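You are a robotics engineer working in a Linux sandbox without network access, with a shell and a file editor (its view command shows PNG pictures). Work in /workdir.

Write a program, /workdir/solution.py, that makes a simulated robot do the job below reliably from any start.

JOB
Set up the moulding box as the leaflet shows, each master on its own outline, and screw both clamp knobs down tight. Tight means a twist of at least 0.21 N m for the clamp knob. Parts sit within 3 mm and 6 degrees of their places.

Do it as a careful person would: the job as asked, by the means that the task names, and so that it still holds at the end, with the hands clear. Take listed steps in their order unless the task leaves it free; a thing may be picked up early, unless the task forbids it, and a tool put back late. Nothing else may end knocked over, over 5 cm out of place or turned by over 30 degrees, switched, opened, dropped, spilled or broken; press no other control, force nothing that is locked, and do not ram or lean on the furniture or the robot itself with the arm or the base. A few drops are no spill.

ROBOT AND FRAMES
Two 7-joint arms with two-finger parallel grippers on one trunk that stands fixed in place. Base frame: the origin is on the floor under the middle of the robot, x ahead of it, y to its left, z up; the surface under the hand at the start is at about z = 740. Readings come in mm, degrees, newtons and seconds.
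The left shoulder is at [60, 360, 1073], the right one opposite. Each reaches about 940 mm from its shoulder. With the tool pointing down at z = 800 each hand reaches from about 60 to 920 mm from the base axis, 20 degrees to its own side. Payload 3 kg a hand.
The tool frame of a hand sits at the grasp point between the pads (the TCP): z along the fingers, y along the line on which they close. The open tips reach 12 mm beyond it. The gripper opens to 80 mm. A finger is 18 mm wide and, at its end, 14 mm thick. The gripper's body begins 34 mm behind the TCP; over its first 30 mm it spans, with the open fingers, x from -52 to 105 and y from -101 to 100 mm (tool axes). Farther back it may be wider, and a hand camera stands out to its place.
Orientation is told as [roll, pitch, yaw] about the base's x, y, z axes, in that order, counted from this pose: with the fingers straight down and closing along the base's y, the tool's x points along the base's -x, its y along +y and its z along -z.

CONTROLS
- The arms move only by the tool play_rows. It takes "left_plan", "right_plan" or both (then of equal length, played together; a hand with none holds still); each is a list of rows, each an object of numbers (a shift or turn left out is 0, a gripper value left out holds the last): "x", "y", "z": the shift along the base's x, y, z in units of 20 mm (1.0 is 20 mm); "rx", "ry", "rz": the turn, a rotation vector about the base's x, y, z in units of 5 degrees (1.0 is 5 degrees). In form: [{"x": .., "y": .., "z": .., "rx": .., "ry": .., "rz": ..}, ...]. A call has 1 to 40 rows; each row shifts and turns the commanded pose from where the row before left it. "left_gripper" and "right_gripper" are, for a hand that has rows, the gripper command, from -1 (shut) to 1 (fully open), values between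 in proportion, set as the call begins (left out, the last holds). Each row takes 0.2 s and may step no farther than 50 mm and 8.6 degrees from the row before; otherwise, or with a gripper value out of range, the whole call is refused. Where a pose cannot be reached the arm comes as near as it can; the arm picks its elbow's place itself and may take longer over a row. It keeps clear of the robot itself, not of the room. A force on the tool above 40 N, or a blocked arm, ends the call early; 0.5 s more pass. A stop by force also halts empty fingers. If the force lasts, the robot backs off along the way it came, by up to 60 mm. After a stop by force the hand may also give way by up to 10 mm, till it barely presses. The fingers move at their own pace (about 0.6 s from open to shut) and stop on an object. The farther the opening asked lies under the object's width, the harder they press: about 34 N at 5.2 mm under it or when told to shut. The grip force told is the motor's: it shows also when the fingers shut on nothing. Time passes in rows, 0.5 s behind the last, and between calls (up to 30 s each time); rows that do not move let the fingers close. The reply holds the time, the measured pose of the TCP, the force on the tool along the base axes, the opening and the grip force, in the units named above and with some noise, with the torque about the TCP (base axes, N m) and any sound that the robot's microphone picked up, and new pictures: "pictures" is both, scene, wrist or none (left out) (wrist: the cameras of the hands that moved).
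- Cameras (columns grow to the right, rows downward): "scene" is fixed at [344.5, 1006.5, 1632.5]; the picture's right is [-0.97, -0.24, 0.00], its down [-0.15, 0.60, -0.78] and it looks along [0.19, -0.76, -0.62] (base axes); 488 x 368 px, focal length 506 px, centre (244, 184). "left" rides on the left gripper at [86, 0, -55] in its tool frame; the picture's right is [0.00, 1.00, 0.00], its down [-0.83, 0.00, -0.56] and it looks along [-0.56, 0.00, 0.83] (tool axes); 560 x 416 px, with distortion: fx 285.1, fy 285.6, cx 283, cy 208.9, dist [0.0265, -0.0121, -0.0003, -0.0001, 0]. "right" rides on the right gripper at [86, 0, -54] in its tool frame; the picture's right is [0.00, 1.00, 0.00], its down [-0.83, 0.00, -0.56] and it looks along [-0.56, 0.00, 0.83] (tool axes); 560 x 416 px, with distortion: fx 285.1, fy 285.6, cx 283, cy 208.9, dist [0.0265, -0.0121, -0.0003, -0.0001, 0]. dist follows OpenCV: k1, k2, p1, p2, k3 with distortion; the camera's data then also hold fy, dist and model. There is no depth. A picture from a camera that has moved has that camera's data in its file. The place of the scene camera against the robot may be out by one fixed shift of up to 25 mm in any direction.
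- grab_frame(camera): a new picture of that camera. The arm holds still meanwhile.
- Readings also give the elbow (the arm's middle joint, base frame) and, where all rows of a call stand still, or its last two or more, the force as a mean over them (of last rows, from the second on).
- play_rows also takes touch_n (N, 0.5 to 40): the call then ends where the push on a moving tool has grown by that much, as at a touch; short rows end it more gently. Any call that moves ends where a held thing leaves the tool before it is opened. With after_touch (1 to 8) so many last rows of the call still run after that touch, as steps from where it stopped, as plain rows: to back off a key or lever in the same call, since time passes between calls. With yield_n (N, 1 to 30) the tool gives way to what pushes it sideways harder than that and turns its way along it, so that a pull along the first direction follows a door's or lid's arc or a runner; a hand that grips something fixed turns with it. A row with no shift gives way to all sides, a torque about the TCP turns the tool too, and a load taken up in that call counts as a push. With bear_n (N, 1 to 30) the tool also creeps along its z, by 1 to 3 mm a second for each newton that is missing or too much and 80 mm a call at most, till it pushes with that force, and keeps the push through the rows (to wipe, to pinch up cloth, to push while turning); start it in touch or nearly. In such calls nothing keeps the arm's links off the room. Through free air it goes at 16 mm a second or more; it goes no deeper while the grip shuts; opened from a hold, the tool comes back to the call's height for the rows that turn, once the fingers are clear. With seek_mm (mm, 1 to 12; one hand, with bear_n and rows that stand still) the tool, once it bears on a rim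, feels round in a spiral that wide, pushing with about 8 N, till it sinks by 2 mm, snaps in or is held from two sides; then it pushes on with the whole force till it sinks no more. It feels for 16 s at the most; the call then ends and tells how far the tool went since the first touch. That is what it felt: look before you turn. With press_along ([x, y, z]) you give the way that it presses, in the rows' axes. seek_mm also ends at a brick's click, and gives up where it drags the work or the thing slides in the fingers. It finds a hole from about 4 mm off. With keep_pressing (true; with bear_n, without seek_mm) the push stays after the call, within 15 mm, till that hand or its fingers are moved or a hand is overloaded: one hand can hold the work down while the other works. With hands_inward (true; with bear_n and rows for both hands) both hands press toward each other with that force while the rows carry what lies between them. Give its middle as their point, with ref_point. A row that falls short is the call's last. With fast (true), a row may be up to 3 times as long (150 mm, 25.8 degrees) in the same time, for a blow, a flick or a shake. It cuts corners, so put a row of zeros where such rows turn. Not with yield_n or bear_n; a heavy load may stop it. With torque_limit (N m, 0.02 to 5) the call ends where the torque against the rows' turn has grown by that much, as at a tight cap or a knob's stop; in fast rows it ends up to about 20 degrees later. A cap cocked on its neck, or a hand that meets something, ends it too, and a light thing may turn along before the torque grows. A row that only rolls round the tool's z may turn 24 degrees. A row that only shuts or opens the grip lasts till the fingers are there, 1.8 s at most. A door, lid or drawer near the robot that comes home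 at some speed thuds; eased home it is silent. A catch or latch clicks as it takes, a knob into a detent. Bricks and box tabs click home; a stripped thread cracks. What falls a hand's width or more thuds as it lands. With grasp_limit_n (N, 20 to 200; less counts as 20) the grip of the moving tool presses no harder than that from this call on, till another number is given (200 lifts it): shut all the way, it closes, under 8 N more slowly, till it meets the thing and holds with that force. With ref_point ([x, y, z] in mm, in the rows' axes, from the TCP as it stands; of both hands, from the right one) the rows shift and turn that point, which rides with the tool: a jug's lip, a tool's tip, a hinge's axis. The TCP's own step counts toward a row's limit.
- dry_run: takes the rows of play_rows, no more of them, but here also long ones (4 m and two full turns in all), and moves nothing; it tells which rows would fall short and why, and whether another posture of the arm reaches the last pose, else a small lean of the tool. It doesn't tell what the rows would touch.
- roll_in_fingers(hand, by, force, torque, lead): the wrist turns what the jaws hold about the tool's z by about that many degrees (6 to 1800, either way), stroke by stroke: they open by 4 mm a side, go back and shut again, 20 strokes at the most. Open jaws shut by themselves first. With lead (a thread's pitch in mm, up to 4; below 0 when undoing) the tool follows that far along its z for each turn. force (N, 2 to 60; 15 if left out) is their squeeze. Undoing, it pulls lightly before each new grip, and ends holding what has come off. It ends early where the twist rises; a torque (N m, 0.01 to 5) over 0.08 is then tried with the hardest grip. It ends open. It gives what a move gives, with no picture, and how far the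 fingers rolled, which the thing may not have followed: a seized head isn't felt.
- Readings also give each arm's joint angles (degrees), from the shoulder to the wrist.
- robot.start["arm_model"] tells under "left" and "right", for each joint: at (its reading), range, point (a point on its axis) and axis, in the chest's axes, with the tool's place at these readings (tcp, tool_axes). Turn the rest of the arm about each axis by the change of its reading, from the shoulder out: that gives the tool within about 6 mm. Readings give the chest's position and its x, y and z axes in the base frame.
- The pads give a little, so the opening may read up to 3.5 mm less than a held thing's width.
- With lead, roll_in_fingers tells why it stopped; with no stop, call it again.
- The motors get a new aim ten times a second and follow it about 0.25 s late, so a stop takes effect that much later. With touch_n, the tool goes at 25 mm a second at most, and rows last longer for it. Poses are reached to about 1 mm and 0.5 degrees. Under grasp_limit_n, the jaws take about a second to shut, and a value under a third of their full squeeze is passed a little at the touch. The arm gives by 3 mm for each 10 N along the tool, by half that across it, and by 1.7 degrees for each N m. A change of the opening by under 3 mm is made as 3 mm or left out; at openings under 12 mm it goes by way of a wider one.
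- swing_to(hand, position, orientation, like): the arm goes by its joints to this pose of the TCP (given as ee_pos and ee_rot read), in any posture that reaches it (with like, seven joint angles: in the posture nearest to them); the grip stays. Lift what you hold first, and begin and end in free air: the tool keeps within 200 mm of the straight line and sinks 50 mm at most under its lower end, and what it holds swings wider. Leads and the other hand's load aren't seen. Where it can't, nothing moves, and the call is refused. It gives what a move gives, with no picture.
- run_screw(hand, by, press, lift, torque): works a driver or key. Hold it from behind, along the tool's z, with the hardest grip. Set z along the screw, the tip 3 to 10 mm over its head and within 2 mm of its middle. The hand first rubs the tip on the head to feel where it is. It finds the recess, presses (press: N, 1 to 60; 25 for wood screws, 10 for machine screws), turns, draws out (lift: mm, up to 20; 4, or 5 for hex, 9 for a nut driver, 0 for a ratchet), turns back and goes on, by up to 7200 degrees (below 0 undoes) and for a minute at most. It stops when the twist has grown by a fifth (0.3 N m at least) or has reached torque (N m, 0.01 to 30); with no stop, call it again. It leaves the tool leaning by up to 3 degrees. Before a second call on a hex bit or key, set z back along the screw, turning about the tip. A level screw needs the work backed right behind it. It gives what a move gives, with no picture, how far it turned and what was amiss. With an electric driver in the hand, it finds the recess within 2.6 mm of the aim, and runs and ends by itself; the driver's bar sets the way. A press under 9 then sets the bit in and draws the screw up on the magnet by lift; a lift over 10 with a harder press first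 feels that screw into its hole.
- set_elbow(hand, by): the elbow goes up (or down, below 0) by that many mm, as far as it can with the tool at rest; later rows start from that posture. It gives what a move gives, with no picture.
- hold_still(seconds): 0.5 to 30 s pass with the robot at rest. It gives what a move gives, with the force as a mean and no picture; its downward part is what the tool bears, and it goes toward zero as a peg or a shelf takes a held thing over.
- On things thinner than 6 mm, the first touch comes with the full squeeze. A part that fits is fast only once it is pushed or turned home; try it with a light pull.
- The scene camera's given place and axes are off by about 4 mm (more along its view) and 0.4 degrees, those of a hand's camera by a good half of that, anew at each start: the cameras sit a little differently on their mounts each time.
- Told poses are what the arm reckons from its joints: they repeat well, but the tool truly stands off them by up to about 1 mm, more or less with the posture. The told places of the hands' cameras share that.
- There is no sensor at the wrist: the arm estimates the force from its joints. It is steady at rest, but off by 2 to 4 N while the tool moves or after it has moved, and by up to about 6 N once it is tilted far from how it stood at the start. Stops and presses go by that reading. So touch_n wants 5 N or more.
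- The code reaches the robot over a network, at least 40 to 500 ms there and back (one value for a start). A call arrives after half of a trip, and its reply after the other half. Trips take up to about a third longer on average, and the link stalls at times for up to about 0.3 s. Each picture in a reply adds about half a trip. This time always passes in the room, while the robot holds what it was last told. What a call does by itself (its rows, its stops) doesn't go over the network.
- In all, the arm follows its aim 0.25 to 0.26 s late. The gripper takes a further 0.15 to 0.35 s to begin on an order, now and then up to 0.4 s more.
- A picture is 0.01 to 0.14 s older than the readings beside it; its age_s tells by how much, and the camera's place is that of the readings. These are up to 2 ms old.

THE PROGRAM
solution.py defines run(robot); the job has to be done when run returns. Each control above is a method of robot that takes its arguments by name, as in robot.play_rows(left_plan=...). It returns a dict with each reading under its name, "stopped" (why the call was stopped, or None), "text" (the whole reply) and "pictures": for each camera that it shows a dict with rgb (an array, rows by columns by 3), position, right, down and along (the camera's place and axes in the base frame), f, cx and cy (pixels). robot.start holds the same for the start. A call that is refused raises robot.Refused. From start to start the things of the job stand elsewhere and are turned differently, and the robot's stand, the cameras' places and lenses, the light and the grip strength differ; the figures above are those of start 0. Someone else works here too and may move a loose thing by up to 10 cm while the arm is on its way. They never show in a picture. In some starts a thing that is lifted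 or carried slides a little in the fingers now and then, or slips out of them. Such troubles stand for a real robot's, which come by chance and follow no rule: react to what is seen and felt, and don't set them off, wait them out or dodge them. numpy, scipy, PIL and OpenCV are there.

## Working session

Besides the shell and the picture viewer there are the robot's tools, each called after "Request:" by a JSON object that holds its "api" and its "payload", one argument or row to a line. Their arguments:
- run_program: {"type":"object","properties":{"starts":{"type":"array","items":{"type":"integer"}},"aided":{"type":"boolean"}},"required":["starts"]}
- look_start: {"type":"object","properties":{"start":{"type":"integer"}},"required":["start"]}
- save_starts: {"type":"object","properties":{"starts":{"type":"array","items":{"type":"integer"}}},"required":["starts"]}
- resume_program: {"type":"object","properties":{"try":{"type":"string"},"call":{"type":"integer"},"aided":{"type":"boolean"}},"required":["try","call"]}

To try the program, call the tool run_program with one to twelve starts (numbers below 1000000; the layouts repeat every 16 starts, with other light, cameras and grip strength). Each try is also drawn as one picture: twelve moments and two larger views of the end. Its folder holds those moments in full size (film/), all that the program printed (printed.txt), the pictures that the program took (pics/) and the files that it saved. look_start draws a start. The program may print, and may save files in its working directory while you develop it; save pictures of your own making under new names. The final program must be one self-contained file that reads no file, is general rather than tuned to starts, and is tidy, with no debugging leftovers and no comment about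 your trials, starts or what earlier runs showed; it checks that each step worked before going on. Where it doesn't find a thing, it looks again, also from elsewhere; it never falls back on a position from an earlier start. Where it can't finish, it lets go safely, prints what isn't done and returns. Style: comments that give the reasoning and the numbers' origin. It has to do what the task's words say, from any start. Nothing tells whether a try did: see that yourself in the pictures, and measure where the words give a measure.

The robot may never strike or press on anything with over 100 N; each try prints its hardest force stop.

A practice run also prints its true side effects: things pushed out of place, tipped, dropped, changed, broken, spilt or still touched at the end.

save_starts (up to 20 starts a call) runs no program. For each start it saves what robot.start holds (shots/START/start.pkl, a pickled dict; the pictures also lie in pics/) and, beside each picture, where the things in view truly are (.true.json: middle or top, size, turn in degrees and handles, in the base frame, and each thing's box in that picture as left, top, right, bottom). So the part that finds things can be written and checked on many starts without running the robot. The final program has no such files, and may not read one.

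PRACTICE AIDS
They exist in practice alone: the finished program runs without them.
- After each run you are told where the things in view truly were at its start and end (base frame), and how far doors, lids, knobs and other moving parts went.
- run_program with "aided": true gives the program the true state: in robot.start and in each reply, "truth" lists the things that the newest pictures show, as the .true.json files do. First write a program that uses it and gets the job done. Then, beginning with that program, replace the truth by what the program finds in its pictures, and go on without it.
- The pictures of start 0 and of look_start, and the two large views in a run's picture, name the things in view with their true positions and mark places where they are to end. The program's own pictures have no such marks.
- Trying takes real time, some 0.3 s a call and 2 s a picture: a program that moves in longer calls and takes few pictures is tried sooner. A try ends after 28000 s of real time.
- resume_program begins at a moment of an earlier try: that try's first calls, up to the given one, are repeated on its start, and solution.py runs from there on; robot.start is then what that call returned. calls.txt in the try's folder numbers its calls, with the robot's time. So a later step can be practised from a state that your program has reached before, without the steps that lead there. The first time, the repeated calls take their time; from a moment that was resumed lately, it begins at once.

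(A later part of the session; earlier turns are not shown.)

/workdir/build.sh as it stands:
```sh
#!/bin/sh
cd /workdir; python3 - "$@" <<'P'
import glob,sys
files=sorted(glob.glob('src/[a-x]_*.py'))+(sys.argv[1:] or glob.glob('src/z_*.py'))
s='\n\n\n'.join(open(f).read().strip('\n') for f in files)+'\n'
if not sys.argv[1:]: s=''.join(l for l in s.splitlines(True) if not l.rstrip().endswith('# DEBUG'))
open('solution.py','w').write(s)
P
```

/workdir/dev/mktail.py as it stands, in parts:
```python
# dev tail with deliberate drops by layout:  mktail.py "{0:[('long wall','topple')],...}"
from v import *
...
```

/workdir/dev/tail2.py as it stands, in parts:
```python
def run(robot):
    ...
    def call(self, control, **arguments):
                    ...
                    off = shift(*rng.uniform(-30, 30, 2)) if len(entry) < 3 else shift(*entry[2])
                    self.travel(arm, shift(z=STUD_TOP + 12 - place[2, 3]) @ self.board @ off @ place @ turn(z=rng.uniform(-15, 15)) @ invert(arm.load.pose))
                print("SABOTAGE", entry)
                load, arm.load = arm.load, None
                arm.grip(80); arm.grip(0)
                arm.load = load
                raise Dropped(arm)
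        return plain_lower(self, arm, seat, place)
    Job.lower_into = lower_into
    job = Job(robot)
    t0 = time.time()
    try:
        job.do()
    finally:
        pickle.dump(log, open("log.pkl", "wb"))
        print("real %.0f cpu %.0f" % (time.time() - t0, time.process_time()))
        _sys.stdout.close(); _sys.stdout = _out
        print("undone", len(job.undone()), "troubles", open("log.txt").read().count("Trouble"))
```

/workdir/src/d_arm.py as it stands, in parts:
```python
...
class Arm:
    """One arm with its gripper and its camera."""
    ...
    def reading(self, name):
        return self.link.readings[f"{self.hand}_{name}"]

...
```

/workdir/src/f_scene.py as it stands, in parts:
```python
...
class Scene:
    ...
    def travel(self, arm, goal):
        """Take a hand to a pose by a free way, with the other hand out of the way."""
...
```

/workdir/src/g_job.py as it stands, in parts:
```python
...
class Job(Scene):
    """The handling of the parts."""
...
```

```bash
cd /workdir/dev; python3 - <<'E'
s=open('mktail.py').read()
s=s.replace("""    Job.lower_into = lower_into
""","""    Job.lower_into = lower_into
    plain_take = Job.take
    def take(self, thing, plan):
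        for entry in todo[1:]:
            if entry[0] == "flip":
                todo.remove(entry); arm = plan.arm
                self.travel(arm, arm.home)
                r = self.link.call("swing_to", hand=arm.hand, position=arm.home[:3, 3].tolist(), orientation=[0, 0, 0], like=[-143 * arm.side, 23, 160 * arm.side, 149, 0, 54, 37 * arm.side])
                print("SABOTAGE flip", arm.hand, arm.reading("joint angles"))
        return plain_take(self, thing, plan)
    Job.take = take
""")
open('mktail.py','w').write(s)
E
export OMP_NUM_THREADS=1; python3 mktail.py "{0:[('frog','tumble'),('flip','')],1:[('butterfly','topple'),('flip','')],2:[('butterfly','tumble')],3:[('heart','tumble'),('flip','')],4:[('butterfly','tumble'),('strap','tumble')],5:[('heart','tumble'),('long','topple')],6:[('butterfly','tumble'),('end','topple')],7:[('heart','topple'),('knob','tumble')],8:[('butterfly','tumble')],9:[('frog','tumble'),('knob','tumble')],13:[('heart','tumble')],14:[('frog','board'),('strap','board')]}"; cd ..; ./build.sh dev/tail2.py; python3 -c "import solution"
```

```text
(no output)
```

Request:
{"api": "run_program", "payload": {
  "starts": [288,289,290,291,292,293,294,295,296,297,301,302],
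  "aided": true
}}

```text
start 288: the program ran to its end; ended at 1297 s after 385 calls; force stops 0; side effects: none; picture: runs/021_start288/film.png
truly, at the start (base frame, mm): moulding board middle [611.0, 3.0, 782.0], turned -99.0 degrees; frog master middle [647.0, -378.0, 749.0], turned -129.0 degrees; heart master middle [888.0, -273.0, 749.0], turned 2.0 degrees; butterfly master middle [518.0, -271.0, 749.0], turned -138.0 degrees; long wall middle [798.0, 220.0, 762.0], turned -95.0 degrees; end wall middle [655.0, 270.0, 762.0], turned -88.0 degrees; clamp strap middle [478.0, 99.0, 745.0], turned -102.0 degrees; long wall middle [724.0, 320.0, 762.0], turned -94.0 degrees; end wall middle [517.0, 281.0, 762.0], turned -110.0 degrees; clamp strap middle [717.0, -219.0, 745.0], turned -159.0 degrees; clamp knob middle [794.0, -170.0, 748.0], turned 156.0 degrees; clamp knob middle [928.0, -202.0, 748.0], turned 2.0 degrees
truly, at the end (base frame, mm): moulding board middle [610.0, 1.0, 782.0], turned -98.0 degrees; frog master middle [619.0, 54.0, 768.0], turned -98.0 degrees; heart master middle [608.0, 1.0, 768.0], turned -98.0 degrees; butterfly master middle [601.0, -53.0, 768.0], turned -99.0 degrees; long wall middle [648.0, -5.0, 776.0], turned -98.0 degrees; end wall middle [597.0, -87.0, 776.0], turned -8.0 degrees; clamp strap middle [627.0, 116.0, 803.0], turned 81.0 degrees; long wall middle [572.0, 7.0, 776.0], turned -98.0 degrees; end wall middle [623.0, 88.0, 776.0], turned -9.0 degrees; clamp strap middle [593.0, -113.0, 803.0], turned -99.0 degrees; clamp knob middle [593.0, -116.0, 816.0], turned -177.0 degrees; clamp knob middle [627.0, 118.0, 816.0], turned 61.0 degrees; chubby brush middle [508.0, -690.0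, 746.0], turned -87.0 degrees; chubby brush middle [556.0, -690.0, 746.0], turned -92.0 degrees; case lid middle [698.0, -660.0, 770.0], turned -90.0 degrees
truly, parts that move: pink kit box right front ear turns from 90 (shut) to 0 (open) degrees: -0 at the start, -0 to -0 on the way, -0 at the end
undone 0 troubles 2

start 289: the program ran to its end; ended at 385 s after 171 calls; force stops 0; side effects: none; picture: runs/021_start289/film.png
truly, at the start (base frame, mm): moulding board middle [653.0, 40.0, 782.0], turned -93.0 degrees; frog master middle [669.0, -237.0, 749.0], turned -36.0 degrees; heart master middle [512.0, -212.0, 749.0], turned -4.0 degrees; butterfly master middle [830.0, -203.0, 749.0], turned 126.0 degrees; long wall middle [625.0, 382.0, 762.0], turned -76.0 degrees; end wall middle [488.0, 381.0, 762.0], turned -69.0 degrees; clamp strap middle [501.0, 128.0, 745.0], turned 110.0 degrees; long wall middle [723.0, 343.0, 762.0], turned -88.0 degrees; end wall middle [571.0, 361.0, 762.0], turned -91.0 degrees; clamp strap middle [523.0, 261.0, 745.0], turned 101.0 degrees; clamp knob middle [490.0, -40.0, 748.0], turned -152.0 degrees; clamp knob middle [508.0, -290.0, 748.0], turned -102.0 degrees
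truly, at the end (base frame, mm): moulding board middle [653.0, 40.0, 782.0], turned -93.0 degrees; frog master middle [657.0, 94.0, 768.0], turned -95.0 degrees; heart master middle [650.0, 40.0, 768.0], turned -93.0 degrees; butterfly master middle [870.0, -173.0, 749.0], turned 99.0 degrees; long wall middle [625.0, 382.0, 762.0], turned -76.0 degrees; end wall middle [488.0, 381.0, 762.0], turned -69.0 degrees; clamp strap middle [501.0, 128.0, 745.0], turned 110.0 degrees; long wall middle [723.0, 343.0, 762.0], turned -88.0 degrees; end wall middle [571.0, 361.0, 762.0], turned -91.0 degrees; clamp strap middle [523.0, 261.0, 745.0], turned 101.0 degrees; clamp knob middle [490.0, -40.0, 748.0], turned -152.0 degrees; clamp knob middle [508.0, -290.0, 748.0], turned -102.0 degrees; chubby brush middle [458.0, -640.0, 746.0], turned -87.0 degrees; chubby brush middle [506.0, -640.0, 746.0], turned -92.0 degrees; case lid middle [648.0, -610.0, 770.0], turned -90.0 degrees
undone 9 troubles 4

start 290: the program ran to its end; ended at 944 s after 289 calls; force stops 0; side effects: none; picture: runs/021_start290/film.png
truly, at the start (base frame, mm): moulding board middle [698.0, 80.0, 782.0], turned -90.0 degrees; frog master middle [597.0, -130.0, 749.0], turned 74.0 degrees; heart master middle [809.0, 87.0, 749.0], turned 179.0 degrees; butterfly master middle [542.0, 47.0, 749.0], turned -38.0 degrees; long wall middle [652.0, 409.0, 762.0], turned -93.0 degrees; end wall middle [479.0, 377.0, 762.0], turned -90.0 degrees; clamp strap middle [505.0, 172.0, 745.0], turned -144.0 degrees; long wall middle [708.0, 423.0, 762.0], turned -92.0 degrees; end wall middle [581.0, 282.0, 762.0], turned -110.0 degrees; clamp strap middle [549.0, -303.0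, 745.0], turned -115.0 degrees; clamp knob middle [544.0, -45.0, 748.0], turned 28.0 degrees; clamp knob middle [822.0, -105.0, 748.0], turned 55.0 degrees; case lid middle [698.0, -610.0, 770.0], turned -90.0 degrees
truly, at the end (base frame, mm): moulding board middle [694.0, 80.0, 782.0], turned -89.0 degrees; frog master middle [694.0, 134.0, 768.0], turned -89.0 degrees; heart master middle [691.0, 80.0, 768.0], turned -89.0 degrees; butterfly master middle [693.0, 26.0, 768.0], turned -89.0 degrees; long wall middle [655.0, 79.0, 776.0], turned -89.0 degrees; end wall middle [695.0, -8.0, 776.0], turned 1.0 degrees; clamp strap middle [692.0, 195.0, 803.0], turned 91.0 degrees; long wall middle [733.0, 80.0, 776.0], turned -89.0 degrees; end wall middle [692.0, 168.0, 776.0], turned 1.0 degrees; clamp strap middle [695.0, -35.0, 803.0], turned -89.0 degrees; clamp knob middle [692.0, 198.0, 816.0], turned -45.0 degrees; clamp knob middle [695.0, -38.0, 816.0], turned -40.0 degrees; chubby brush middle [508.0, -640.0, 746.0], turned -87.0 degrees; chubby brush middle [556.0, -640.0, 746.0], turned -92.0 degrees; paint pack middle [588.0, 780.0, 748.0], turned -85.0 degrees; case lid middle [698.0, -610.0, 770.0], turned -90.0 degrees
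undone 0 troubles 1

start 291: the program ran to its end; ended at 888 s after 392 calls; force stops 1, the hardest at 40 N; side effects: none; picture: runs/021_start291/film.png
truly, at the start (base frame, mm): moulding board middle [635.0, 178.0, 782.0], turned -117.0 degrees; frog master middle [624.0, -74.0, 749.0], turned 31.0 degrees; heart master middle [552.0, -135.0, 749.0], turned -178.0 degrees; butterfly master middle [424.0, 262.0, 749.0], turned -147.0 degrees; long wall middle [624.0, 534.0, 762.0], turned -85.0 degrees; end wall middle [481.0, 508.0, 762.0], turned -71.0 degrees; clamp strap middle [445.0, 353.0, 745.0], turned 63.0 degrees; long wall middle [688.0, 533.0, 762.0], turned -91.0 degrees; end wall middle [576.0, 516.0, 762.0], turned -80.0 degrees; clamp knob middle [771.0, -140.0, 748.0], turned -151.0 degrees; clamp knob middle [521.0, -69.0, 748.0], turned -81.0 degrees; leaflet middle [923.0, 122.0, 873.0], turned -100.0 degrees
truly, at the end (base frame, mm): moulding board middle [634.0, 194.0, 782.0], turned -118.0 degrees; frog master middle [660.0, 240.0, 768.0], turned -118.0 degrees; heart master middle [622.0, -3.0, 755.0], turned 97.0 degrees; butterfly master middle [607.0, 146.0, 768.0], turned -118.0 degrees; long wall middle [624.0, 534.0, 762.0], turned -85.0 degrees; end wall middle [481.0, 508.0, 762.0], turned -71.0 degrees; clamp strap middle [445.0, 353.0, 745.0], turned 63.0 degrees; long wall middle [688.0, 533.0, 762.0], turned -91.0 degrees; end wall middle [576.0, 516.0, 762.0], turned -80.0 degrees; clamp knob middle [771.0, -140.0, 748.0], turned -151.0 degrees; clamp knob middle [521.0, -69.0, 748.0], turned -81.0 degrees; chubby brush middle [458.0, -540.0, 746.0], turned -87.0 degrees; chubby brush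 middle [506.0, -540.0, 746.0], turned -92.0 degrees; case lid middle [648.0, -510.0, 770.0], turned -90.0 degrees
undone 9 troubles 9

start 292: the program ran to its end; ended at 825 s after 391 calls; force stops 0; side effects: none; picture: runs/021_start292/film.png
truly, at the start (base frame, mm): moulding board middle [722.0, 141.0, 782.0], turned -86.0 degrees; frog master middle [627.0, -197.0, 749.0], turned 49.0 degrees; heart master middle [752.0, -157.0, 749.0], turned -128.0 degrees; butterfly master middle [793.0, -261.0, 749.0], turned 34.0 degrees; long wall middle [689.0, 432.0, 762.0], turned -91.0 degrees; end wall middle [541.0, 456.0, 762.0], turned -102.0 degrees; clamp strap middle [514.0, 84.0, 745.0], turned 145.0 degrees; long wall middle [798.0, 467.0, 762.0], turned -111.0 degrees; end wall middle [586.0, 435.0, 762.0], turned -95.0 degrees; clamp strap middle [576.0, 274.0, 745.0], turned 159.0 degrees; clamp knob middle [804.0, -92.0, 748.0], turned 8.0 degrees; clamp knob middle [541.0, -48.0, 748.0], turned 152.0 degrees
truly, at the end (base frame, mm): moulding board middle [721.0, 142.0, 782.0], turned -86.0 degrees; frog master middle [718.0, 195.0, 768.0], turned -87.0 degrees; heart master middle [718.0, 143.0, 768.0], turned -88.0 degrees; butterfly master middle [723.0, 88.0, 768.0], turned -86.0 degrees; long wall middle [682.0, 139.0, 776.0], turned -87.0 degrees; end wall middle [726.0, 54.0, 776.0], turned 4.0 degrees; clamp strap middle [714.0, 257.0, 803.0], turned 93.0 degrees; long wall middle [760.0, 144.0, 776.0], turned -87.0 degrees; end wall middle [716.0, 230.0, 776.0], turned 4.0 degrees; clamp strap middle [614.0, 264.0, 753.0], turned 122.0 degrees; clamp knob middle [804.0, -92.0, 748.0], turned 8.0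 degrees; chubby brush middle [508.0, -590.0, 746.0], turned -87.0 degrees; chubby brush middle [556.0, -590.0, 746.0], turned -92.0 degrees; case lid middle [698.0, -560.0, 770.0], turned -90.0 degrees; paint pack middle [588.0, 830.0, 748.0], turned -85.0 degrees
undone 3 troubles 6

start 293: the program ran to its end; ended at 1436 s after 397 calls; force stops 0; side effects: none; picture: runs/021_start293/film.png
truly, at the start (base frame, mm): moulding board middle [737.0, 46.0, 782.0], turned 88.0 degrees; frog master middle [566.0, -296.0, 749.0], turned 23.0 degrees; heart master middle [551.0, -210.0, 749.0], turned -34.0 degrees; butterfly master middle [847.0, -202.0, 749.0], turned 113.0 degrees; long wall middle [690.0, 428.0, 762.0], turned -78.0 degrees; end wall middle [556.0, 387.0, 762.0], turned -115.0 degrees; clamp strap middle [590.0, -124.0, 745.0], turned 46.0 degrees; long wall middle [799.0, 407.0, 762.0], turned -127.0 degrees; end wall middle [636.0, 350.0, 762.0], turned -89.0 degrees; clamp strap middle [578.0, -24.0, 745.0], turned 151.0 degrees; clamp knob middle [549.0, 75.0, 748.0], turned -165.0 degrees; clamp knob middle [650.0, -309.0, 748.0], turned -64.0 degrees; leaflet middle [1004.0, 39.0, 873.0], turned -90.0 degrees
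truly, at the end (base frame, mm): moulding board middle [724.0, 49.0, 782.0], turned 90.0 degrees; frog master middle [723.0, -5.0, 768.0], turned 91.0 degrees; heart master middle [727.0, 48.0, 768.0], turned 90.0 degrees; butterfly master middle [725.0, 103.0, 768.0], turned 90.0 degrees; long wall middle [685.0, 48.0, 776.0], turned 90.0 degrees; end wall middle [724.0, -39.0, 776.0], turned -180.0 degrees; clamp strap middle [724.0, 164.0, 803.0], turned 90.0 degrees; long wall middle [763.0, 49.0, 776.0], turned 90.0 degrees; end wall middle [724.0, 136.0, 776.0], turned 0.0 degrees; clamp strap middle [725.0, -67.0, 803.0], turned -90.0 degrees; clamp knob middle [723.0, 167.0, 816.0], turned -166.0 degrees; clamp knob middle [724.0, -69.0, 816.0], turned -44.0 degrees; chubby brush middle [508.0, -640.0, 746.0], turned -87.0 degrees; chubby brush middle [556.0, -640.0, 746.0], turned -92.0 degrees; paint pack middle [588.0, 780.0, 748.0], turned -85.0 degrees; case lid middle [698.0, -610.0, 770.0], turned -90.0 degrees
truly, parts that move: pink kit box right back ear turns from 90 (shut) to 0 (open) degrees: 0 at the start, 0 to 0 on the way, 0 at the end
undone 0 troubles 2

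start 294: the program ran to its end; ended at 1248 s after 420 calls; force stops 0; side effects: none; picture: runs/021_start294/film.png
truly, at the start (base frame, mm): moulding board middle [688.0, 110.0, 782.0], turned -86.0 degrees; frog master middle [515.0, -279.0, 749.0], turned 169.0 degrees; heart master middle [468.0, -100.0, 749.0], turned 78.0 degrees; butterfly master middle [650.0, -123.0, 749.0], turned -66.0 degrees; long wall middle [645.0, 428.0, 762.0], turned -79.0 degrees; end wall middle [469.0, 357.0, 762.0], turned -73.0 degrees; clamp strap middle [561.0, -143.0, 745.0], turned 17.0 degrees; long wall middle [744.0, 451.0, 762.0], turned -89.0 degrees; end wall middle [587.0, 359.0, 762.0], turned -104.0 degrees; clamp strap middle [529.0, 41.0, 745.0], turned 144.0 degrees; clamp knob middle [726.0, -192.0, 748.0], turned 56.0 degrees; clamp knob middle [630.0, -250.0, 748.0], turned 168.0 degrees; leaflet middle [893.0, 132.0, 873.0], turned -88.0 degrees
truly, at the end (base frame, mm): moulding board middle [687.0, 112.0, 782.0], turned -86.0 degrees; frog master middle [685.0, 166.0, 768.0], turned -86.0 degrees; heart master middle [684.0, 112.0, 768.0], turned -86.0 degrees; butterfly master middle [689.0, 58.0, 768.0], turned -86.0 degrees; long wall middle [649.0, 109.0, 776.0], turned -86.0 degrees; end wall middle [682.0, 200.0, 776.0], turned 4.0 degrees; clamp strap middle [695.0, -4.0, 803.0], turned -86.0 degrees; long wall middle [726.0, 114.0, 776.0], turned -86.0 degrees; end wall middle [693.0, 24.0, 776.0], turned 4.0 degrees; clamp strap middle [680.0, 227.0, 803.0], turned 94.0 degrees; clamp knob middle [680.0, 230.0, 816.0], turned 74.0 degrees; clamp knob middle [695.0, -6.0, 816.0], turned -170.0 degrees; chubby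 brush middle [458.0, -590.0, 746.0], turned -87.0 degrees; chubby brush middle [506.0, -590.0, 746.0], turned -92.0 degrees; case lid middle [648.0, -560.0, 770.0], turned -90.0 degrees; paint pack middle [538.0, 830.0, 748.0], turned -85.0 degrees
undone 0 troubles 2

start 295: the program ran to its end; ended at 1048 s after 338 calls; force stops 0; side effects: none; picture: runs/021_start295/film.png
truly, at the start (base frame, mm): moulding board middle [659.0, 49.0, 782.0], turned -93.0 degrees; frog master middle [511.0, -187.0, 749.0], turned 48.0 degrees; heart master middle [595.0, -202.0, 749.0], turned 104.0 degrees; butterfly master middle [717.0, -340.0, 749.0], turned 36.0 degrees; long wall middle [696.0, 365.0, 762.0], turned -95.0 degrees; end wall middle [519.0, 210.0, 762.0], turned -81.0 degrees; clamp strap middle [563.0, 440.0, 745.0], turned 30.0 degrees; long wall middle [792.0, 318.0, 762.0], turned -85.0 degrees; end wall middle [631.0, 322.0, 762.0], turned -95.0 degrees; clamp strap middle [723.0, -245.0, 745.0], turned 44.0 degrees; clamp knob middle [518.0, -328.0, 748.0], turned 94.0 degrees; clamp knob middle [778.0, -27.0, 748.0], turned 177.0 degrees
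truly, at the end (base frame, mm): moulding board middle [658.0, 49.0, 782.0], turned -93.0 degrees; frog master middle [663.0, 102.0, 768.0], turned -94.0 degrees; heart master middle [656.0, 50.0, 768.0], turned -93.0 degrees; butterfly master middle [654.0, -5.0, 768.0], turned -93.0 degrees; long wall middle [620.0, 51.0, 776.0], turned -93.0 degrees; end wall middle [664.0, 137.0, 776.0], turned -3.0 degrees; clamp strap middle [652.0, -66.0, 803.0], turned -93.0 degrees; long wall middle [697.0, 47.0, 776.0], turned -93.0 degrees; end wall middle [654.0, -39.0, 776.0], turned -3.0 degrees; clamp strap middle [665.0, 164.0, 803.0], turned 87.0 degrees; clamp knob middle [665.0, 167.0, 816.0], turned 6.0 degrees; clamp knob middle [652.0, -69.0, 816.0], turned 63.0 degrees; chubby brush middle [508.0, -690.0, 746.0], turned -87.0 degrees; chubby brush middle [556.0, -690.0, 746.0], turned -92.0 degrees; paint pack middle [588.0, 730.0, 748.0], turned -85.0 degrees; case lid middle [698.0, -660.0, 770.0], turned -90.0 degrees
truly, parts that move: pink kit box right front ear turns from 90 (shut) to 0 (open) degrees: -0 at the start, -0 to -0 on the way, -0 at the end
undone 0 troubles 2

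start 296: the program ran to its end; ended at 1017 s after 314 calls; force stops 0; side effects: none; picture: runs/021_start296/film.png
truly, at the start (base frame, mm): moulding board middle [714.0, -28.0, 782.0], turned -94.0 degrees; frog master middle [561.0, -55.0, 749.0], turned 63.0 degrees; heart master middle [712.0, -360.0, 749.0], turned -80.0 degrees; butterfly master middle [742.0, -263.0, 749.0], turned -144.0 degrees; long wall middle [673.0, 303.0, 762.0], turned -101.0 degrees; end wall middle [499.0, 281.0, 762.0], turned -87.0 degrees; clamp strap middle [580.0, 107.0, 745.0], turned -87.0 degrees; long wall middle [792.0, 254.0, 762.0], turned -107.0 degrees; end wall middle [602.0, 313.0, 762.0], turned -94.0 degrees; clamp strap middle [556.0, 175.0, 745.0], turned -1.0 degrees; clamp knob middle [571.0, -264.0, 748.0], turned -12.0 degrees; clamp knob middle [629.0, -259.0, 748.0], turned -133.0 degrees; leaflet middle [981.0, -32.0, 873.0], turned -100.0 degrees
truly, at the end (base frame, mm): moulding board middle [710.0, -28.0, 782.0], turned -94.0 degrees; frog master middle [715.0, 26.0, 768.0], turned -93.0 degrees; heart master middle [708.0, -28.0, 768.0], turned -94.0 degrees; butterfly master middle [706.0, -83.0, 768.0], turned -94.0 degrees; long wall middle [671.0, -26.0, 776.0], turned -94.0 degrees; end wall middle [716.0, 60.0, 776.0], turned -4.0 degrees; clamp strap middle [703.0, -143.0, 803.0], turned -94.0 degrees; long wall middle [749.0, -31.0, 776.0], turned -94.0 degrees; end wall middle [705.0, -116.0, 776.0], turned -4.0 degrees; clamp strap middle [717.0, 88.0, 803.0], turned 86.0 degrees; clamp knob middle [703.0, -146.0, 816.0], turned 64.0 degrees; clamp knob middle [718.0, 90.0, 816.0], turned -111.0 degrees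; chubby brush middle [508.0, -740.0, 746.0], turned -87.0 degrees; paint pack middle [588.0, 680.0, 748.0], turned -85.0 degrees; chubby brush middle [556.0, -740.0, 746.0], turned -92.0 degrees; pink kit box right front ear middle [560.0, 821.0, 741.0], turned to -0.0 degrees (shut 90.0, open 0.0)
truly, parts that move: pink kit box right front ear turns from 90 (shut) to 0 (open) degrees: -0 at the start, -0 to -0 on the way, -0 at the end; pink kit box right side turns from 90 (shut) to 0 (open) degrees: 0 at the start, 0 to 0 on the way, 0 at the end
undone 0 troubles 1

start 297: the program ran to its end; ended at 1383 s after 469 calls; force stops 0; side effects: none; picture: runs/021_start297/film.png
truly, at the start (base frame, mm): moulding board middle [671.0, 199.0, 782.0], turned 86.0 degrees; frog master middle [547.0, -42.0, 749.0], turned -155.0 degrees; heart master middle [796.0, 150.0, 749.0], turned -99.0 degrees; butterfly master middle [842.0, -38.0, 749.0], turned 92.0 degrees; long wall middle [677.0, 493.0, 762.0], turned -82.0 degrees; end wall middle [546.0, 501.0, 762.0], turned -115.0 degrees; clamp strap middle [513.0, 599.0, 745.0], turned -144.0 degrees; long wall middle [796.0, 415.0, 762.0], turned -89.0 degrees; end wall middle [610.0, 522.0, 762.0], turned -103.0 degrees; clamp strap middle [525.0, 372.0, 745.0], turned -165.0 degrees; clamp knob middle [533.0, -217.0, 748.0], turned 100.0 degrees; clamp knob middle [656.0, -95.0, 748.0], turned -81.0 degrees
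truly, at the end (base frame, mm): moulding board middle [666.0, 199.0, 782.0], turned 86.0 degrees; frog master middle [661.0, 146.0, 768.0], turned 85.0 degrees; heart master middle [669.0, 199.0, 768.0], turned 86.0 degrees; butterfly master middle [672.0, 253.0, 768.0], turned 84.0 degrees; long wall middle [705.0, 196.0, 776.0], turned -94.0 degrees; end wall middle [659.0, 112.0, 776.0], turned 176.0 degrees; clamp strap middle [674.0, 315.0, 803.0], turned 85.0 degrees; long wall middle [627.0, 202.0, 776.0], turned -95.0 degrees; end wall middle [673.0, 287.0, 776.0], turned 176.0 degrees; clamp strap middle [657.0, 84.0, 803.0], turned -95.0 degrees; clamp knob middle [657.0, 82.0, 816.0], turned 67.0 degrees; clamp knob middle [675.0, 317.0, 816.0], turned -114.0 degrees; chubby brush middle [508.0, -540.0, 746.0], turned -87.0 degrees; chubby brush middle [556.0, -540.0, 746.0], turned -92.0 degrees; case lid middle [698.0, -510.0, 770.0], turned -90.0 degrees; paint pack middle [588.0, 880.0, 748.0], turned -85.0 degrees
undone 0 troubles 5

start 301: the program ran to its end; ended at 1059 s after 314 calls; force stops 0; side effects: none; picture: runs/021_start301/film.png
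truly, at the start (base frame, mm): moulding board middle [593.0, 49.0, 782.0], turned -91.0 degrees; frog master middle [724.0, -161.0, 749.0], turned 85.0 degrees; heart master middle [416.0, 1.0, 749.0], turned 131.0 degrees; butterfly master middle [482.0, 23.0, 749.0], turned -74.0 degrees; long wall middle [720.0, 278.0, 762.0], turned -81.0 degrees; end wall middle [447.0, 340.0, 762.0], turned -91.0 degrees; clamp strap middle [452.0, 203.0, 745.0], turned -91.0 degrees; long wall middle [579.0, 364.0, 762.0], turned -78.0 degrees; end wall middle [500.0, 313.0, 762.0], turned -93.0 degrees; clamp strap middle [614.0, -203.0, 745.0], turned 65.0 degrees; clamp knob middle [441.0, -128.0, 748.0], turned 157.0 degrees; clamp knob middle [546.0, -307.0, 748.0], turned -100.0 degrees; leaflet middle [891.0, -27.0, 873.0], turned -97.0 degrees
truly, at the end (base frame, mm): moulding board middle [589.0, 50.0, 782.0], turned -90.0 degrees; frog master middle [591.0, 104.0, 768.0], turned -89.0 degrees; heart master middle [586.0, 51.0, 768.0], turned -90.0 degrees; butterfly master middle [587.0, -4.0, 768.0], turned -90.0 degrees; long wall middle [628.0, 50.0, 776.0], turned -90.0 degrees; end wall middle [589.0, -38.0, 776.0], turned 180.0 degrees; clamp strap middle [589.0, -65.0, 803.0], turned -91.0 degrees; long wall middle [550.0, 51.0, 776.0], turned -90.0 degrees; end wall middle [589.0, 138.0, 776.0], turned 0.0 degrees; clamp strap middle [590.0, 166.0, 803.0], turned 90.0 degrees; clamp knob middle [590.0, 168.0, 816.0], turned 127.0 degrees; clamp knob middle [589.0, -68.0, 816.0], turned -51.0 degrees; chubby brush middle [408.0, -690.0, 746.0], turned -87.0 degrees; chubby brush middle [456.0, -690.0, 746.0], turned -92.0 degrees; case lid middle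 [598.0, -660.0, 770.0], turned -90.0 degrees; glitter pack middle [598.0, 740.0, 748.0], turned -94.0 degrees
truly, parts that move: pink kit box right side turns from 90 (shut) to 0 (open) degrees: 0 at the start, 0 to 0 on the way, 0 at the end
undone 0 troubles 1

start 302: the program ran to its end; ended at 1288 s after 385 calls; force stops 0; side effects: none; picture: runs/021_start302/film.png
truly, at the start (base frame, mm): moulding board middle [606.0, 114.0, 782.0], turned -89.0 degrees; frog master middle [413.0, -130.0, 749.0], turned 37.0 degrees; heart master middle [676.0, -264.0, 749.0], turned 15.0 degrees; butterfly master middle [793.0, -178.0, 749.0], turned -103.0 degrees; long wall middle [622.0, 409.0, 762.0], turned -89.0 degrees; end wall middle [522.0, 407.0, 762.0], turned -83.0 degrees; clamp strap middle [789.0, 75.0, 745.0], turned -100.0 degrees; long wall middle [756.0, 402.0, 762.0], turned -83.0 degrees; end wall middle [575.0, 404.0, 762.0], turned -82.0 degrees; clamp strap middle [459.0, 328.0, 745.0], turned 176.0 degrees; clamp knob middle [572.0, -121.0, 748.0], turned -173.0 degrees; clamp knob middle [525.0, -261.0, 748.0], turned 46.0 degrees
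truly, at the end (base frame, mm): moulding board middle [602.0, 117.0, 782.0], turned -87.0 degrees; frog master middle [601.0, 171.0, 768.0], turned -88.0 degrees; heart master middle [599.0, 117.0, 768.0], turned -87.0 degrees; butterfly master middle [603.0, 63.0, 768.0], turned -87.0 degrees; long wall middle [641.0, 118.0, 776.0], turned -88.0 degrees; end wall middle [606.0, 29.0, 776.0], turned 3.0 degrees; clamp strap middle [597.0, 232.0, 803.0], turned 93.0 degrees; long wall middle [563.0, 115.0, 776.0], turned -87.0 degrees; end wall middle [599.0, 205.0, 776.0], turned 2.0 degrees; clamp strap middle [607.0, 1.0, 803.0], turned -87.0 degrees; clamp knob middle [597.0, 235.0, 816.0], turned 136.0 degrees; clamp knob middle [607.0, -1.0, 816.0], turned 73.0 degrees; chubby brush middle [458.0, -590.0, 746.0], turned -87.0 degrees; chubby brush middle [506.0, -590.0, 746.0], turned -92.0 degrees; case lid middle [648.0, -560.0, 770.0], turned -90.0 degrees; paint pack middle [538.0, 830.0, 748.0], turned -85.0 degrees
undone 0 troubles 2
```

```bash
cd /workdir; for s in 289 291 292; do echo "=== $s"; grep -v -E "^\s+\[pic|  found |calibrate|firm|slid|   board|^     \[" runs/021_start$s/log.txt | awk '/SABOTAGE/{p=1} p' | cut -c1-150 | head -64; done; grep -h "flip" runs/021*/log.txt; grep -c swing_to runs/021*/replies.txt
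```

```text
=== 289
SABOTAGE flip right [120.9, 24.6, -158.2, 148.8, 10.7, 54.7, -45.3]
take frog master right cost 7.1 lean 0 [ 0.8 -0.1 -0. ] [-0.  -0.  -1.5] [  0.8    0.8  343.78]
  width 31.9 for 32.7 34.4 [ 0.3  0.2 -0.5]
   stopped [0.45 0.59 5.06] high 4.8
   RUB 0 [-1.55  0.99 -0.24] high -0.5 stopped in row 5 (right hand): it sank and bears again, or is held from two sides; the commanded pose is now th
   placed frog master [ 0.32 -0.34  0.33] [-1.5  0.5 -1.7] [  0.87   0.87 317.89]
take butterfly master right cost 11.0 lean 0 [0.  0.3 0. ] [ 0.   0.  -0.2] [  0.8    0.79 382.76]
  width 43.4 for 44.2 33.9 [ 0.8  0.1 -1.1]
SABOTAGE ('butterfly', 'topple')
Trouble: the butterfly master slipped out of the fingers.
  guess butterfly master [ 872. -172.  748.] tilt 178 [  0.78   0.74 558.06]
  examined butterfly master [ 870.9 -172.1  749.2] tilt 180 99 [  0.87   0.85 775.56] support 0.0
   placed heart master [ 0.8  -0.63  0.19] [0.2 0.7 0. ] [  0.88   0.87 610.97]
   placed frog master [ 0.19 -0.33 -0.19] [-0.3  0.4 -1.7] [  0.91   0.9  600.77]
  detour butterfly master inf direct inf
Trouble: no hand can get at the butterfly master.
  guess butterfly master [ 871. -172.  749.] tilt 180 [  0.8    0.76 561.27]
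  examined butterfly master [ 870.9 -172.   749.2] tilt 180 99 [  0.87   0.85 780.01] support 0.0
   placed heart master [ 0.76 -0.41  0.22] [ 0.4  0.4 -0.1] [  0.88   0.88 628.6 ]
   placed frog master [ 0.18 -0.17 -0.35] [-0.5  0.5 -1.6] [  0.92   0.91 590.55]
  detour butterfly master inf direct inf
Trouble: no hand can get at the butterfly master.
  guess butterfly master [ 871. -172.  748.] tilt 179 [  0.79   0.75 548.84]
  examined butterfly master [ 870.9 -172.   749.2] tilt 180 99 [  0.87   0.85 764.16] support 0.0
   placed heart master [ 0.67 -0.55  0.64] [0.1 0.4 0. ] [  0.86   0.86 619.12]
   placed frog master [ 0.08 -0.57  0.29] [-0.4  0.5 -1.3] [  0.89   0.89 599.04]
  detour butterfly master inf direct inf
Trouble: no hand can get at the butterfly master.
Not done: one butterfly master is not in place.
Not done: one long wall is not in place.
Not done: one long wall is not in place.
Not done: one end wall is not in place.
Not done: one end wall is not in place.
Not done: one clamp strap is not in place.
Not done: one clamp strap is not in place.
Not done: one clamp knob is not in place.
Not done: one clamp knob is not in place.
real 431 cpu 61
=== 291
SABOTAGE flip left [-150.9, 47.7, 119.5, 145.8, -43.5, 69.3, -2.5]
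take heart master left cost 7.3 lean 0 [-1.8  0.6  0. ] [-0.  -0.  -0.4] [  0.92   0.92 395.17]
  width 36.7 for 37.7 44.1 [-0.1 -0.3 -0.5]
SABOTAGE ('heart', 'tumble')
Trouble: the heart master slipped out of the fingers.
  guess heart master [623. -35. 754.] tilt 88 [  0.87   0.87 469.15]
  examined heart master [621.4 -35.3 754.6] tilt 90 90 [  0.91   0.91 714.97] support 0.0
   placed frog master [-0.28  0.42 -0.01] [-0.7  0.4 -0.2] [  0.94   0.94 932.89]
take butterfly master left cost 8.2 lean 10 [-0.5  0.8  0. ] [-0.   0.  -0.1] [  0.84   0.8  376.1 ]
  width 27.7 for 28.8 43.7 [0.2 0.2 0. ]
   stopped [ 0.97 -0.66  1.21] high 0.0
   placed butterfly master [0.49 1.06 1.38] [-0.6  0.2 -1.4] [  0.92   0.92 366.8 ]
  detour heart master 27.8 direct inf
take heart master right cost 27.8 lean 20 [-0.8  0.5  0. ] [-0.4  0.1 -1.5] [  0.84   0.84 320.31]
  width 23.4 for 38.5 43.9 [2.3 1.6 7.7]
Trouble: the fingers did not close on the heart master as they should.
  guess heart master [620. -27. 755.] tilt 90 [  0.89   0.89 452.73]
  examined heart master [620.5 -27.  754.6] tilt 90 90 [  0.91   0.91 713.36] support 0.0
   placed butterfly master [-0.11  0.33  0.23] [-0.4 -0.2 -1.3] [  0.93   0.93 676.81]
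   placed frog master [ 0.08  0.63 -0.27] [-0.1  0.1 -0.3] [  0.96   0.96 625.2 ]
  detour heart master 31.5 direct inf
take heart master left cost 31.5 lean 15 [-1.4 -0.1  0. ] [-0.1  0.6 -1. ] [  0.88   0.88 302.07]
  width 23.8 for 38.5 43.8 [ 0.5 -0.4  7.1]
Trouble: the fingers did not close on the heart master as they should.
  guess heart master [620. -21. 755.] tilt 90 [  0.89   0.88 436.11]
  examined heart master [620.  -21.1 754.6] tilt 90 91 [  0.9    0.89 696.08] support 0.0
   placed butterfly master [-0.15  0.55  0.74] [-0.5 -0.2 -1.2] [  0.93   0.93 685.08]
   placed frog master [-0.22  0.5   0.21] [ 0.3  0.4 -0.1] [  0.95   0.94 639.77]
  detour heart master 34.6 direct inf
take heart master right cost 34.6 lean 13 [-0.1  0.6  0.1] [ 0.   0.6 -0.7] [  0.86   0.86 294.03]
  width 23.4 for 38.5 44.0 [ 2.6 -1.1  6.8]
Trouble: the fingers did not close on the heart master as they should.
  guess heart master [621. -16. 754.] tilt 90 [  0.9    0.89 390.39]
  examined heart master [621.5 -16.1 754.6] tilt 90 91 [  0.92   0.91 646.38] support 0.0
   placed butterfly master [-0.09 -0.19 -0.14] [ 0.   0.1 -1.3] [  0.92   0.92 661.14]
   placed frog master [ 0.1  -0.3  -0.65] [-0.4  0.6  0.3] [  0.94   0.94 626.83]
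  detour heart master 39.4 direct inf
take heart master left cost 39.4 lean 14 [-1.  -0.1  0. ] [-0.2  0.6 -0.2] [  0.88   0.87 291.48]
  width 23.4 for 38.5 43.8 [-0.5 -3.   5.9]
Trouble: the fingers did not close on the heart master as they should.
  guess heart master [620. -13. 754.] tilt 92 [  0.86   0.86 413.21]
  examined heart master [621.  -14.2 754.7] tilt 90 91 [  0.92   0.91 642.8 ] support 0.0
   placed butterfly master [ 0.02 -0.5   0.12] [-0.1  0.1 -1.3] [  0.92   0.92 675.5 ]
   placed frog master [ 0.27 -0.51 -0.53] [-0.6  0.3 -0. ] [  0.94   0.94 621.65]
  detour heart master 40.3 direct inf
take heart master right cost 40.3 lean 13 [0.1 0.2 0.2] [ 0.   0.5 -0.3] [  0.86   0.86 316.85]
  width 23.4 for 38.5 44.1 [ 2.8 -1.9  6.7]
Trouble: the fingers did not close on the heart master as they should.
  guess heart master [621. -10. 753.] tilt 91 [  0.88   0.88 400.02]
  examined heart master [622.5 -10.8 754.7] tilt 90 91 [  0.91   0.9  642.44] support 0.0
   placed butterfly master [ 0.09 -0.79  0.34] [-0.2  0.2 -0.8] [  0.91   0.91 677.16]
   placed frog master [ 0.32 -0.51 -0.26] [-0.3  0.7 -0.3] [  0.93   0.92 624.69]
  detour heart master 46.1 direct inf
take heart master left cost 46.1 lean 13 [-1.  -0.   0.1] [0.1 0.6 0.1] [  0.87   0.84 288.41]
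  width 23.4 for 38.5 43.8 [ 1.3 -3.5  6.3]
Trouble: the fingers did not close on the heart master as they should.
  guess heart master [624. -10. 755.] tilt 90 [  0.88   0.87 424.06]
  examined heart master [623.5  -9.4 754.6] tilt 90 92 [  0.93   0.93 661.79] support 0.0
   placed butterfly master [ 0.13 -0.81  0.25] [-0.4 -0.  -0.7] [  0.93   0.92 672.06]
   placed frog master [ 0.45 -0.66 -0.24] [-0.5  0.3 -0.8] [  0.91   0.9  626.49]
  detour heart master 45.4 direct inf
take heart master right cost 45.4 lean 14 [0.2 0.5 0.2] [ 0.1  0.4 -0.5] [  0.86   0.85 312.06]
  width 23.8 for 38.5 44.1 [ 3.  -1.8  6.1]
Trouble: the fingers did not close on the heart master as they should.
=== 292
SABOTAGE ('butterfly', 'tumble')
Trouble: the butterfly master slipped out of the fingers.
  guess butterfly master [ 842. -141.  747.] tilt 178 [  0.82   0.8  568.4 ]
  guess butterfly master [ 746. -151.  756.] tilt 61 [  0.61   0.56 314.59]
  examined butterfly master [ 841.3 -142.2  749.2] tilt 180 128 [  0.72   0.68 836.29] support 0.0
   placed frog master [-0.77  0.19  0.77] [ 0.1  0.9 -0.3] [  0.88   0.87 942.48]
  detour heart master 15.1 direct inf
take heart master right cost 15.1 lean 0 [-5.3  3.1  0. ] [ 0.  -0.   8.5] [  0.91   0.88 418.91]
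  detour butterfly master 30.1 direct inf
take butterfly master right cost 30.1 lean 30 [-0.7 -0.2 -0. ] [ 0.1  0.  -2.1] [  0.12   0.   403.  ]
Trouble: the butterfly master is no longer where it was.
  guess butterfly master [ 892. -127.  748.] tilt 177 [  0.8    0.78 562.33]
  examined butterfly master [ 891.2 -126.7  749.2] tilt 180 132 [  0.7    0.65 862.55] support 0.0
   placed frog master [-0.78 -0.48  0.94] [-0.   0.2 -0.4] [  0.94   0.93 966.48]
  detour heart master 15.0 direct inf
take heart master right cost 15.0 lean 0 [-0.4 -0.1  0. ] [0.  0.  0.3] [  0.89   0.88 404.16]
  width 35.9 for 36.3 26.9 [ 0.1 -0.6  0.1]
  set down heart master [ 629.6 -141.6  748.9] low -0.4 tilt 0
take heart master left cost 7.6 lean 0 [ 1.3 -1.9  0. ] [-0.   0.  -0.5] [  0.83   0.81 387.61]
  width 37.1 for 37.7 27.3 [ 0.1  0.1 -0.1]
   stopped [ 1.05 -0.   -0.36] high 0.3
   placed heart master [-0.24  0.78  0.26] [ 0.4  0.6 -1. ] [  0.93   0.93 387.96]
  detour butterfly master 31.7 direct inf
take butterfly master right cost 31.7 lean 30 [ 0.4  0.4 -0. ] [ 0.  -0.1  0.7] [  0.8    0.74 370.15]
  width 43.7 for 44.2 26.4 [-0.2  0.3 -0.5]
  set down butterfly master [ 599.6 -172.1  765. ] low 2.5 tilt 90
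  examined butterfly master [ 595.4 -175.3  755.2] tilt 90 36 [  0.75   0.67 688.14] support 0.0
  detour butterfly master 21.8 direct inf
take butterfly master right cost 21.8 lean 50 [ 0.5 -1.5  0.3] [-0.2 -0.3 -0.8] [  0.82   0.76 365.95]
  width 42.9 for 44.1 26.8 [-0.1  0.9  0.5]
  set down butterfly master [ 630.  -142.2  751. ] low -0.8 tilt 10
  examined butterfly master [ 631.  -141.2  749.2] tilt 0 -32 [  0.84   0.81 926.43] support 0.0
take butterfly master left cost 7.6 lean 0 [ 1.4 -1.   0. ] [-0.  -0.   0.4] [  0.74   0.72 389.9 ]
  width 28.1 for 28.8 26.9 [0.  0.  0.4]
   stopped [ 0.6  -0.23 -1.09] high -0.2
   placed butterfly master [0.83 0.48 1.14] [ 0.2 -0.4  0.4] [  0.89   0.88 396.19]
take long wall left cost 2.5 lean 0 [ 0.  -0.4  0. ] [-0.  0.  0.] [  0.91   0.85 797.46]
  width 10.1 for 10.0 26.8 [-0.5 -0.2 -0.2]
   stopped [ 0.32 -0.48  2.35] high 2.0
   RUB 0 [-1.98  1.92  0.25] high -0.1 stopped in row 5 (left hand): it sank and bears again, or is held from two sides; the commanded pose is now the
   placed long wall [-0.28  0.41 -0.52] [0.1 0.1 0. ] [  0.92   0.88 777.02]
take long wall left cost 4.6 lean 0 [-0.5 -0.5  0. ] [ 0. -0.  0.] [  0.92   0.91 795.45]
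  width 10.1 for 10.0 27.0 [-0.3 -0.7  0.1]
   stopped [ 0.23  0.31 -0.4 ] high 0.0
   placed long wall [ 0.37 -0.18 -2.1 ] [0.  0.8 0.1] [  0.95   0.83 776.52]
   placed long wall [0.42 0.56 1.21] [-0.5  0.1  0. ] [   0.94    0.86 1113.27]
take end wall left cost 4.2 lean 0 [ 0.1 -0.2  0. ] [ 0.  -0.   0.1] [  0.95   0.91 563.61]
  width 9.4 for 10.0 26.6 [ 1.1  1.  -0.1]
   stopped [ 0.5  -0.02 -1.3 ] high -0.1
   placed end wall [ 0.35 -0.42  0.2 ] [-0.2 -0.7  0.2] [  0.87   0.83 524.36]
take end wall left cost 4.0 lean 0 [-0.7 -0.  -0. ] [ 0.  -0.  -0.1] [  0.95   0.81 476.  ]
  width 9.4 for 10.0 26.5 [ 0.1  0.7 -0.1]
   stopped [ 0.26  0.28 -1.06] high 0.1
   placed end wall [-0.09  0.13  0.3 ] [-0.1 -0.2 -0.1] [  0.9    0.89 443.82]
take clamp strap left cost 2.6 lean 0 [0.2 0.4 0. ] [0.  0.  0.1] [  0.95   0.95 380.23]
  width 25.4 for 26.0 27.2 [ 0.2 -0.3 -0.4]
SABOTAGE ('strap', 'tumble')
Trouble: the clamp strap slipped out of the fingers.
  guess clamp strap [615. 263. 753.] tilt 90 [  0.95   0.95 674.84]
  examined clamp strap [614.6 263.4 753. ] tilt 90 123 [  0.94   0.94 821.65] support 0.0
   placed end wall [-0.19 -0.77  0.88] [-0.8  0.1  0.2] [  0.88   0.85 750.52]
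   placed end wall [-0.3   0.31  0.87] [ 0.2 -0.  -0.2] [  0.92   0.88 807.46]
   placed long wall [-0.77 -0.33  1.95] [ 0.  -0.  -0.2] [  0.91   0.85 850.49]
   placed long wall [-0.82 -0.41  1.44] [-0.3 -0.1 -0.2] [   0.94    0.91 1198.73]
SABOTAGE flip right [120.6, 24.6, -158.0, 148.7, 11.2, 55.0, -45.7]
SABOTAGE flip right [120.9, 24.6, -158.2, 148.8, 10.7, 54.7, -45.3]
SABOTAGE flip left [-150.9, 47.7, 119.5, 145.8, -43.5, 69.3, -2.5]
runs/021_start288/replies.txt:2
runs/021_start289/replies.txt:2
runs/021_start290/replies.txt:0
runs/021_start291/replies.txt:2
runs/021_start292/replies.txt:1
runs/021_start293/replies.txt:0
runs/021_start294/replies.txt:1
runs/021_start295/replies.txt:0
runs/021_start296/replies.txt:0
runs/021_start297/replies.txt:1
runs/021_start301/replies.txt:0
runs/021_start302/replies.txt:0
```

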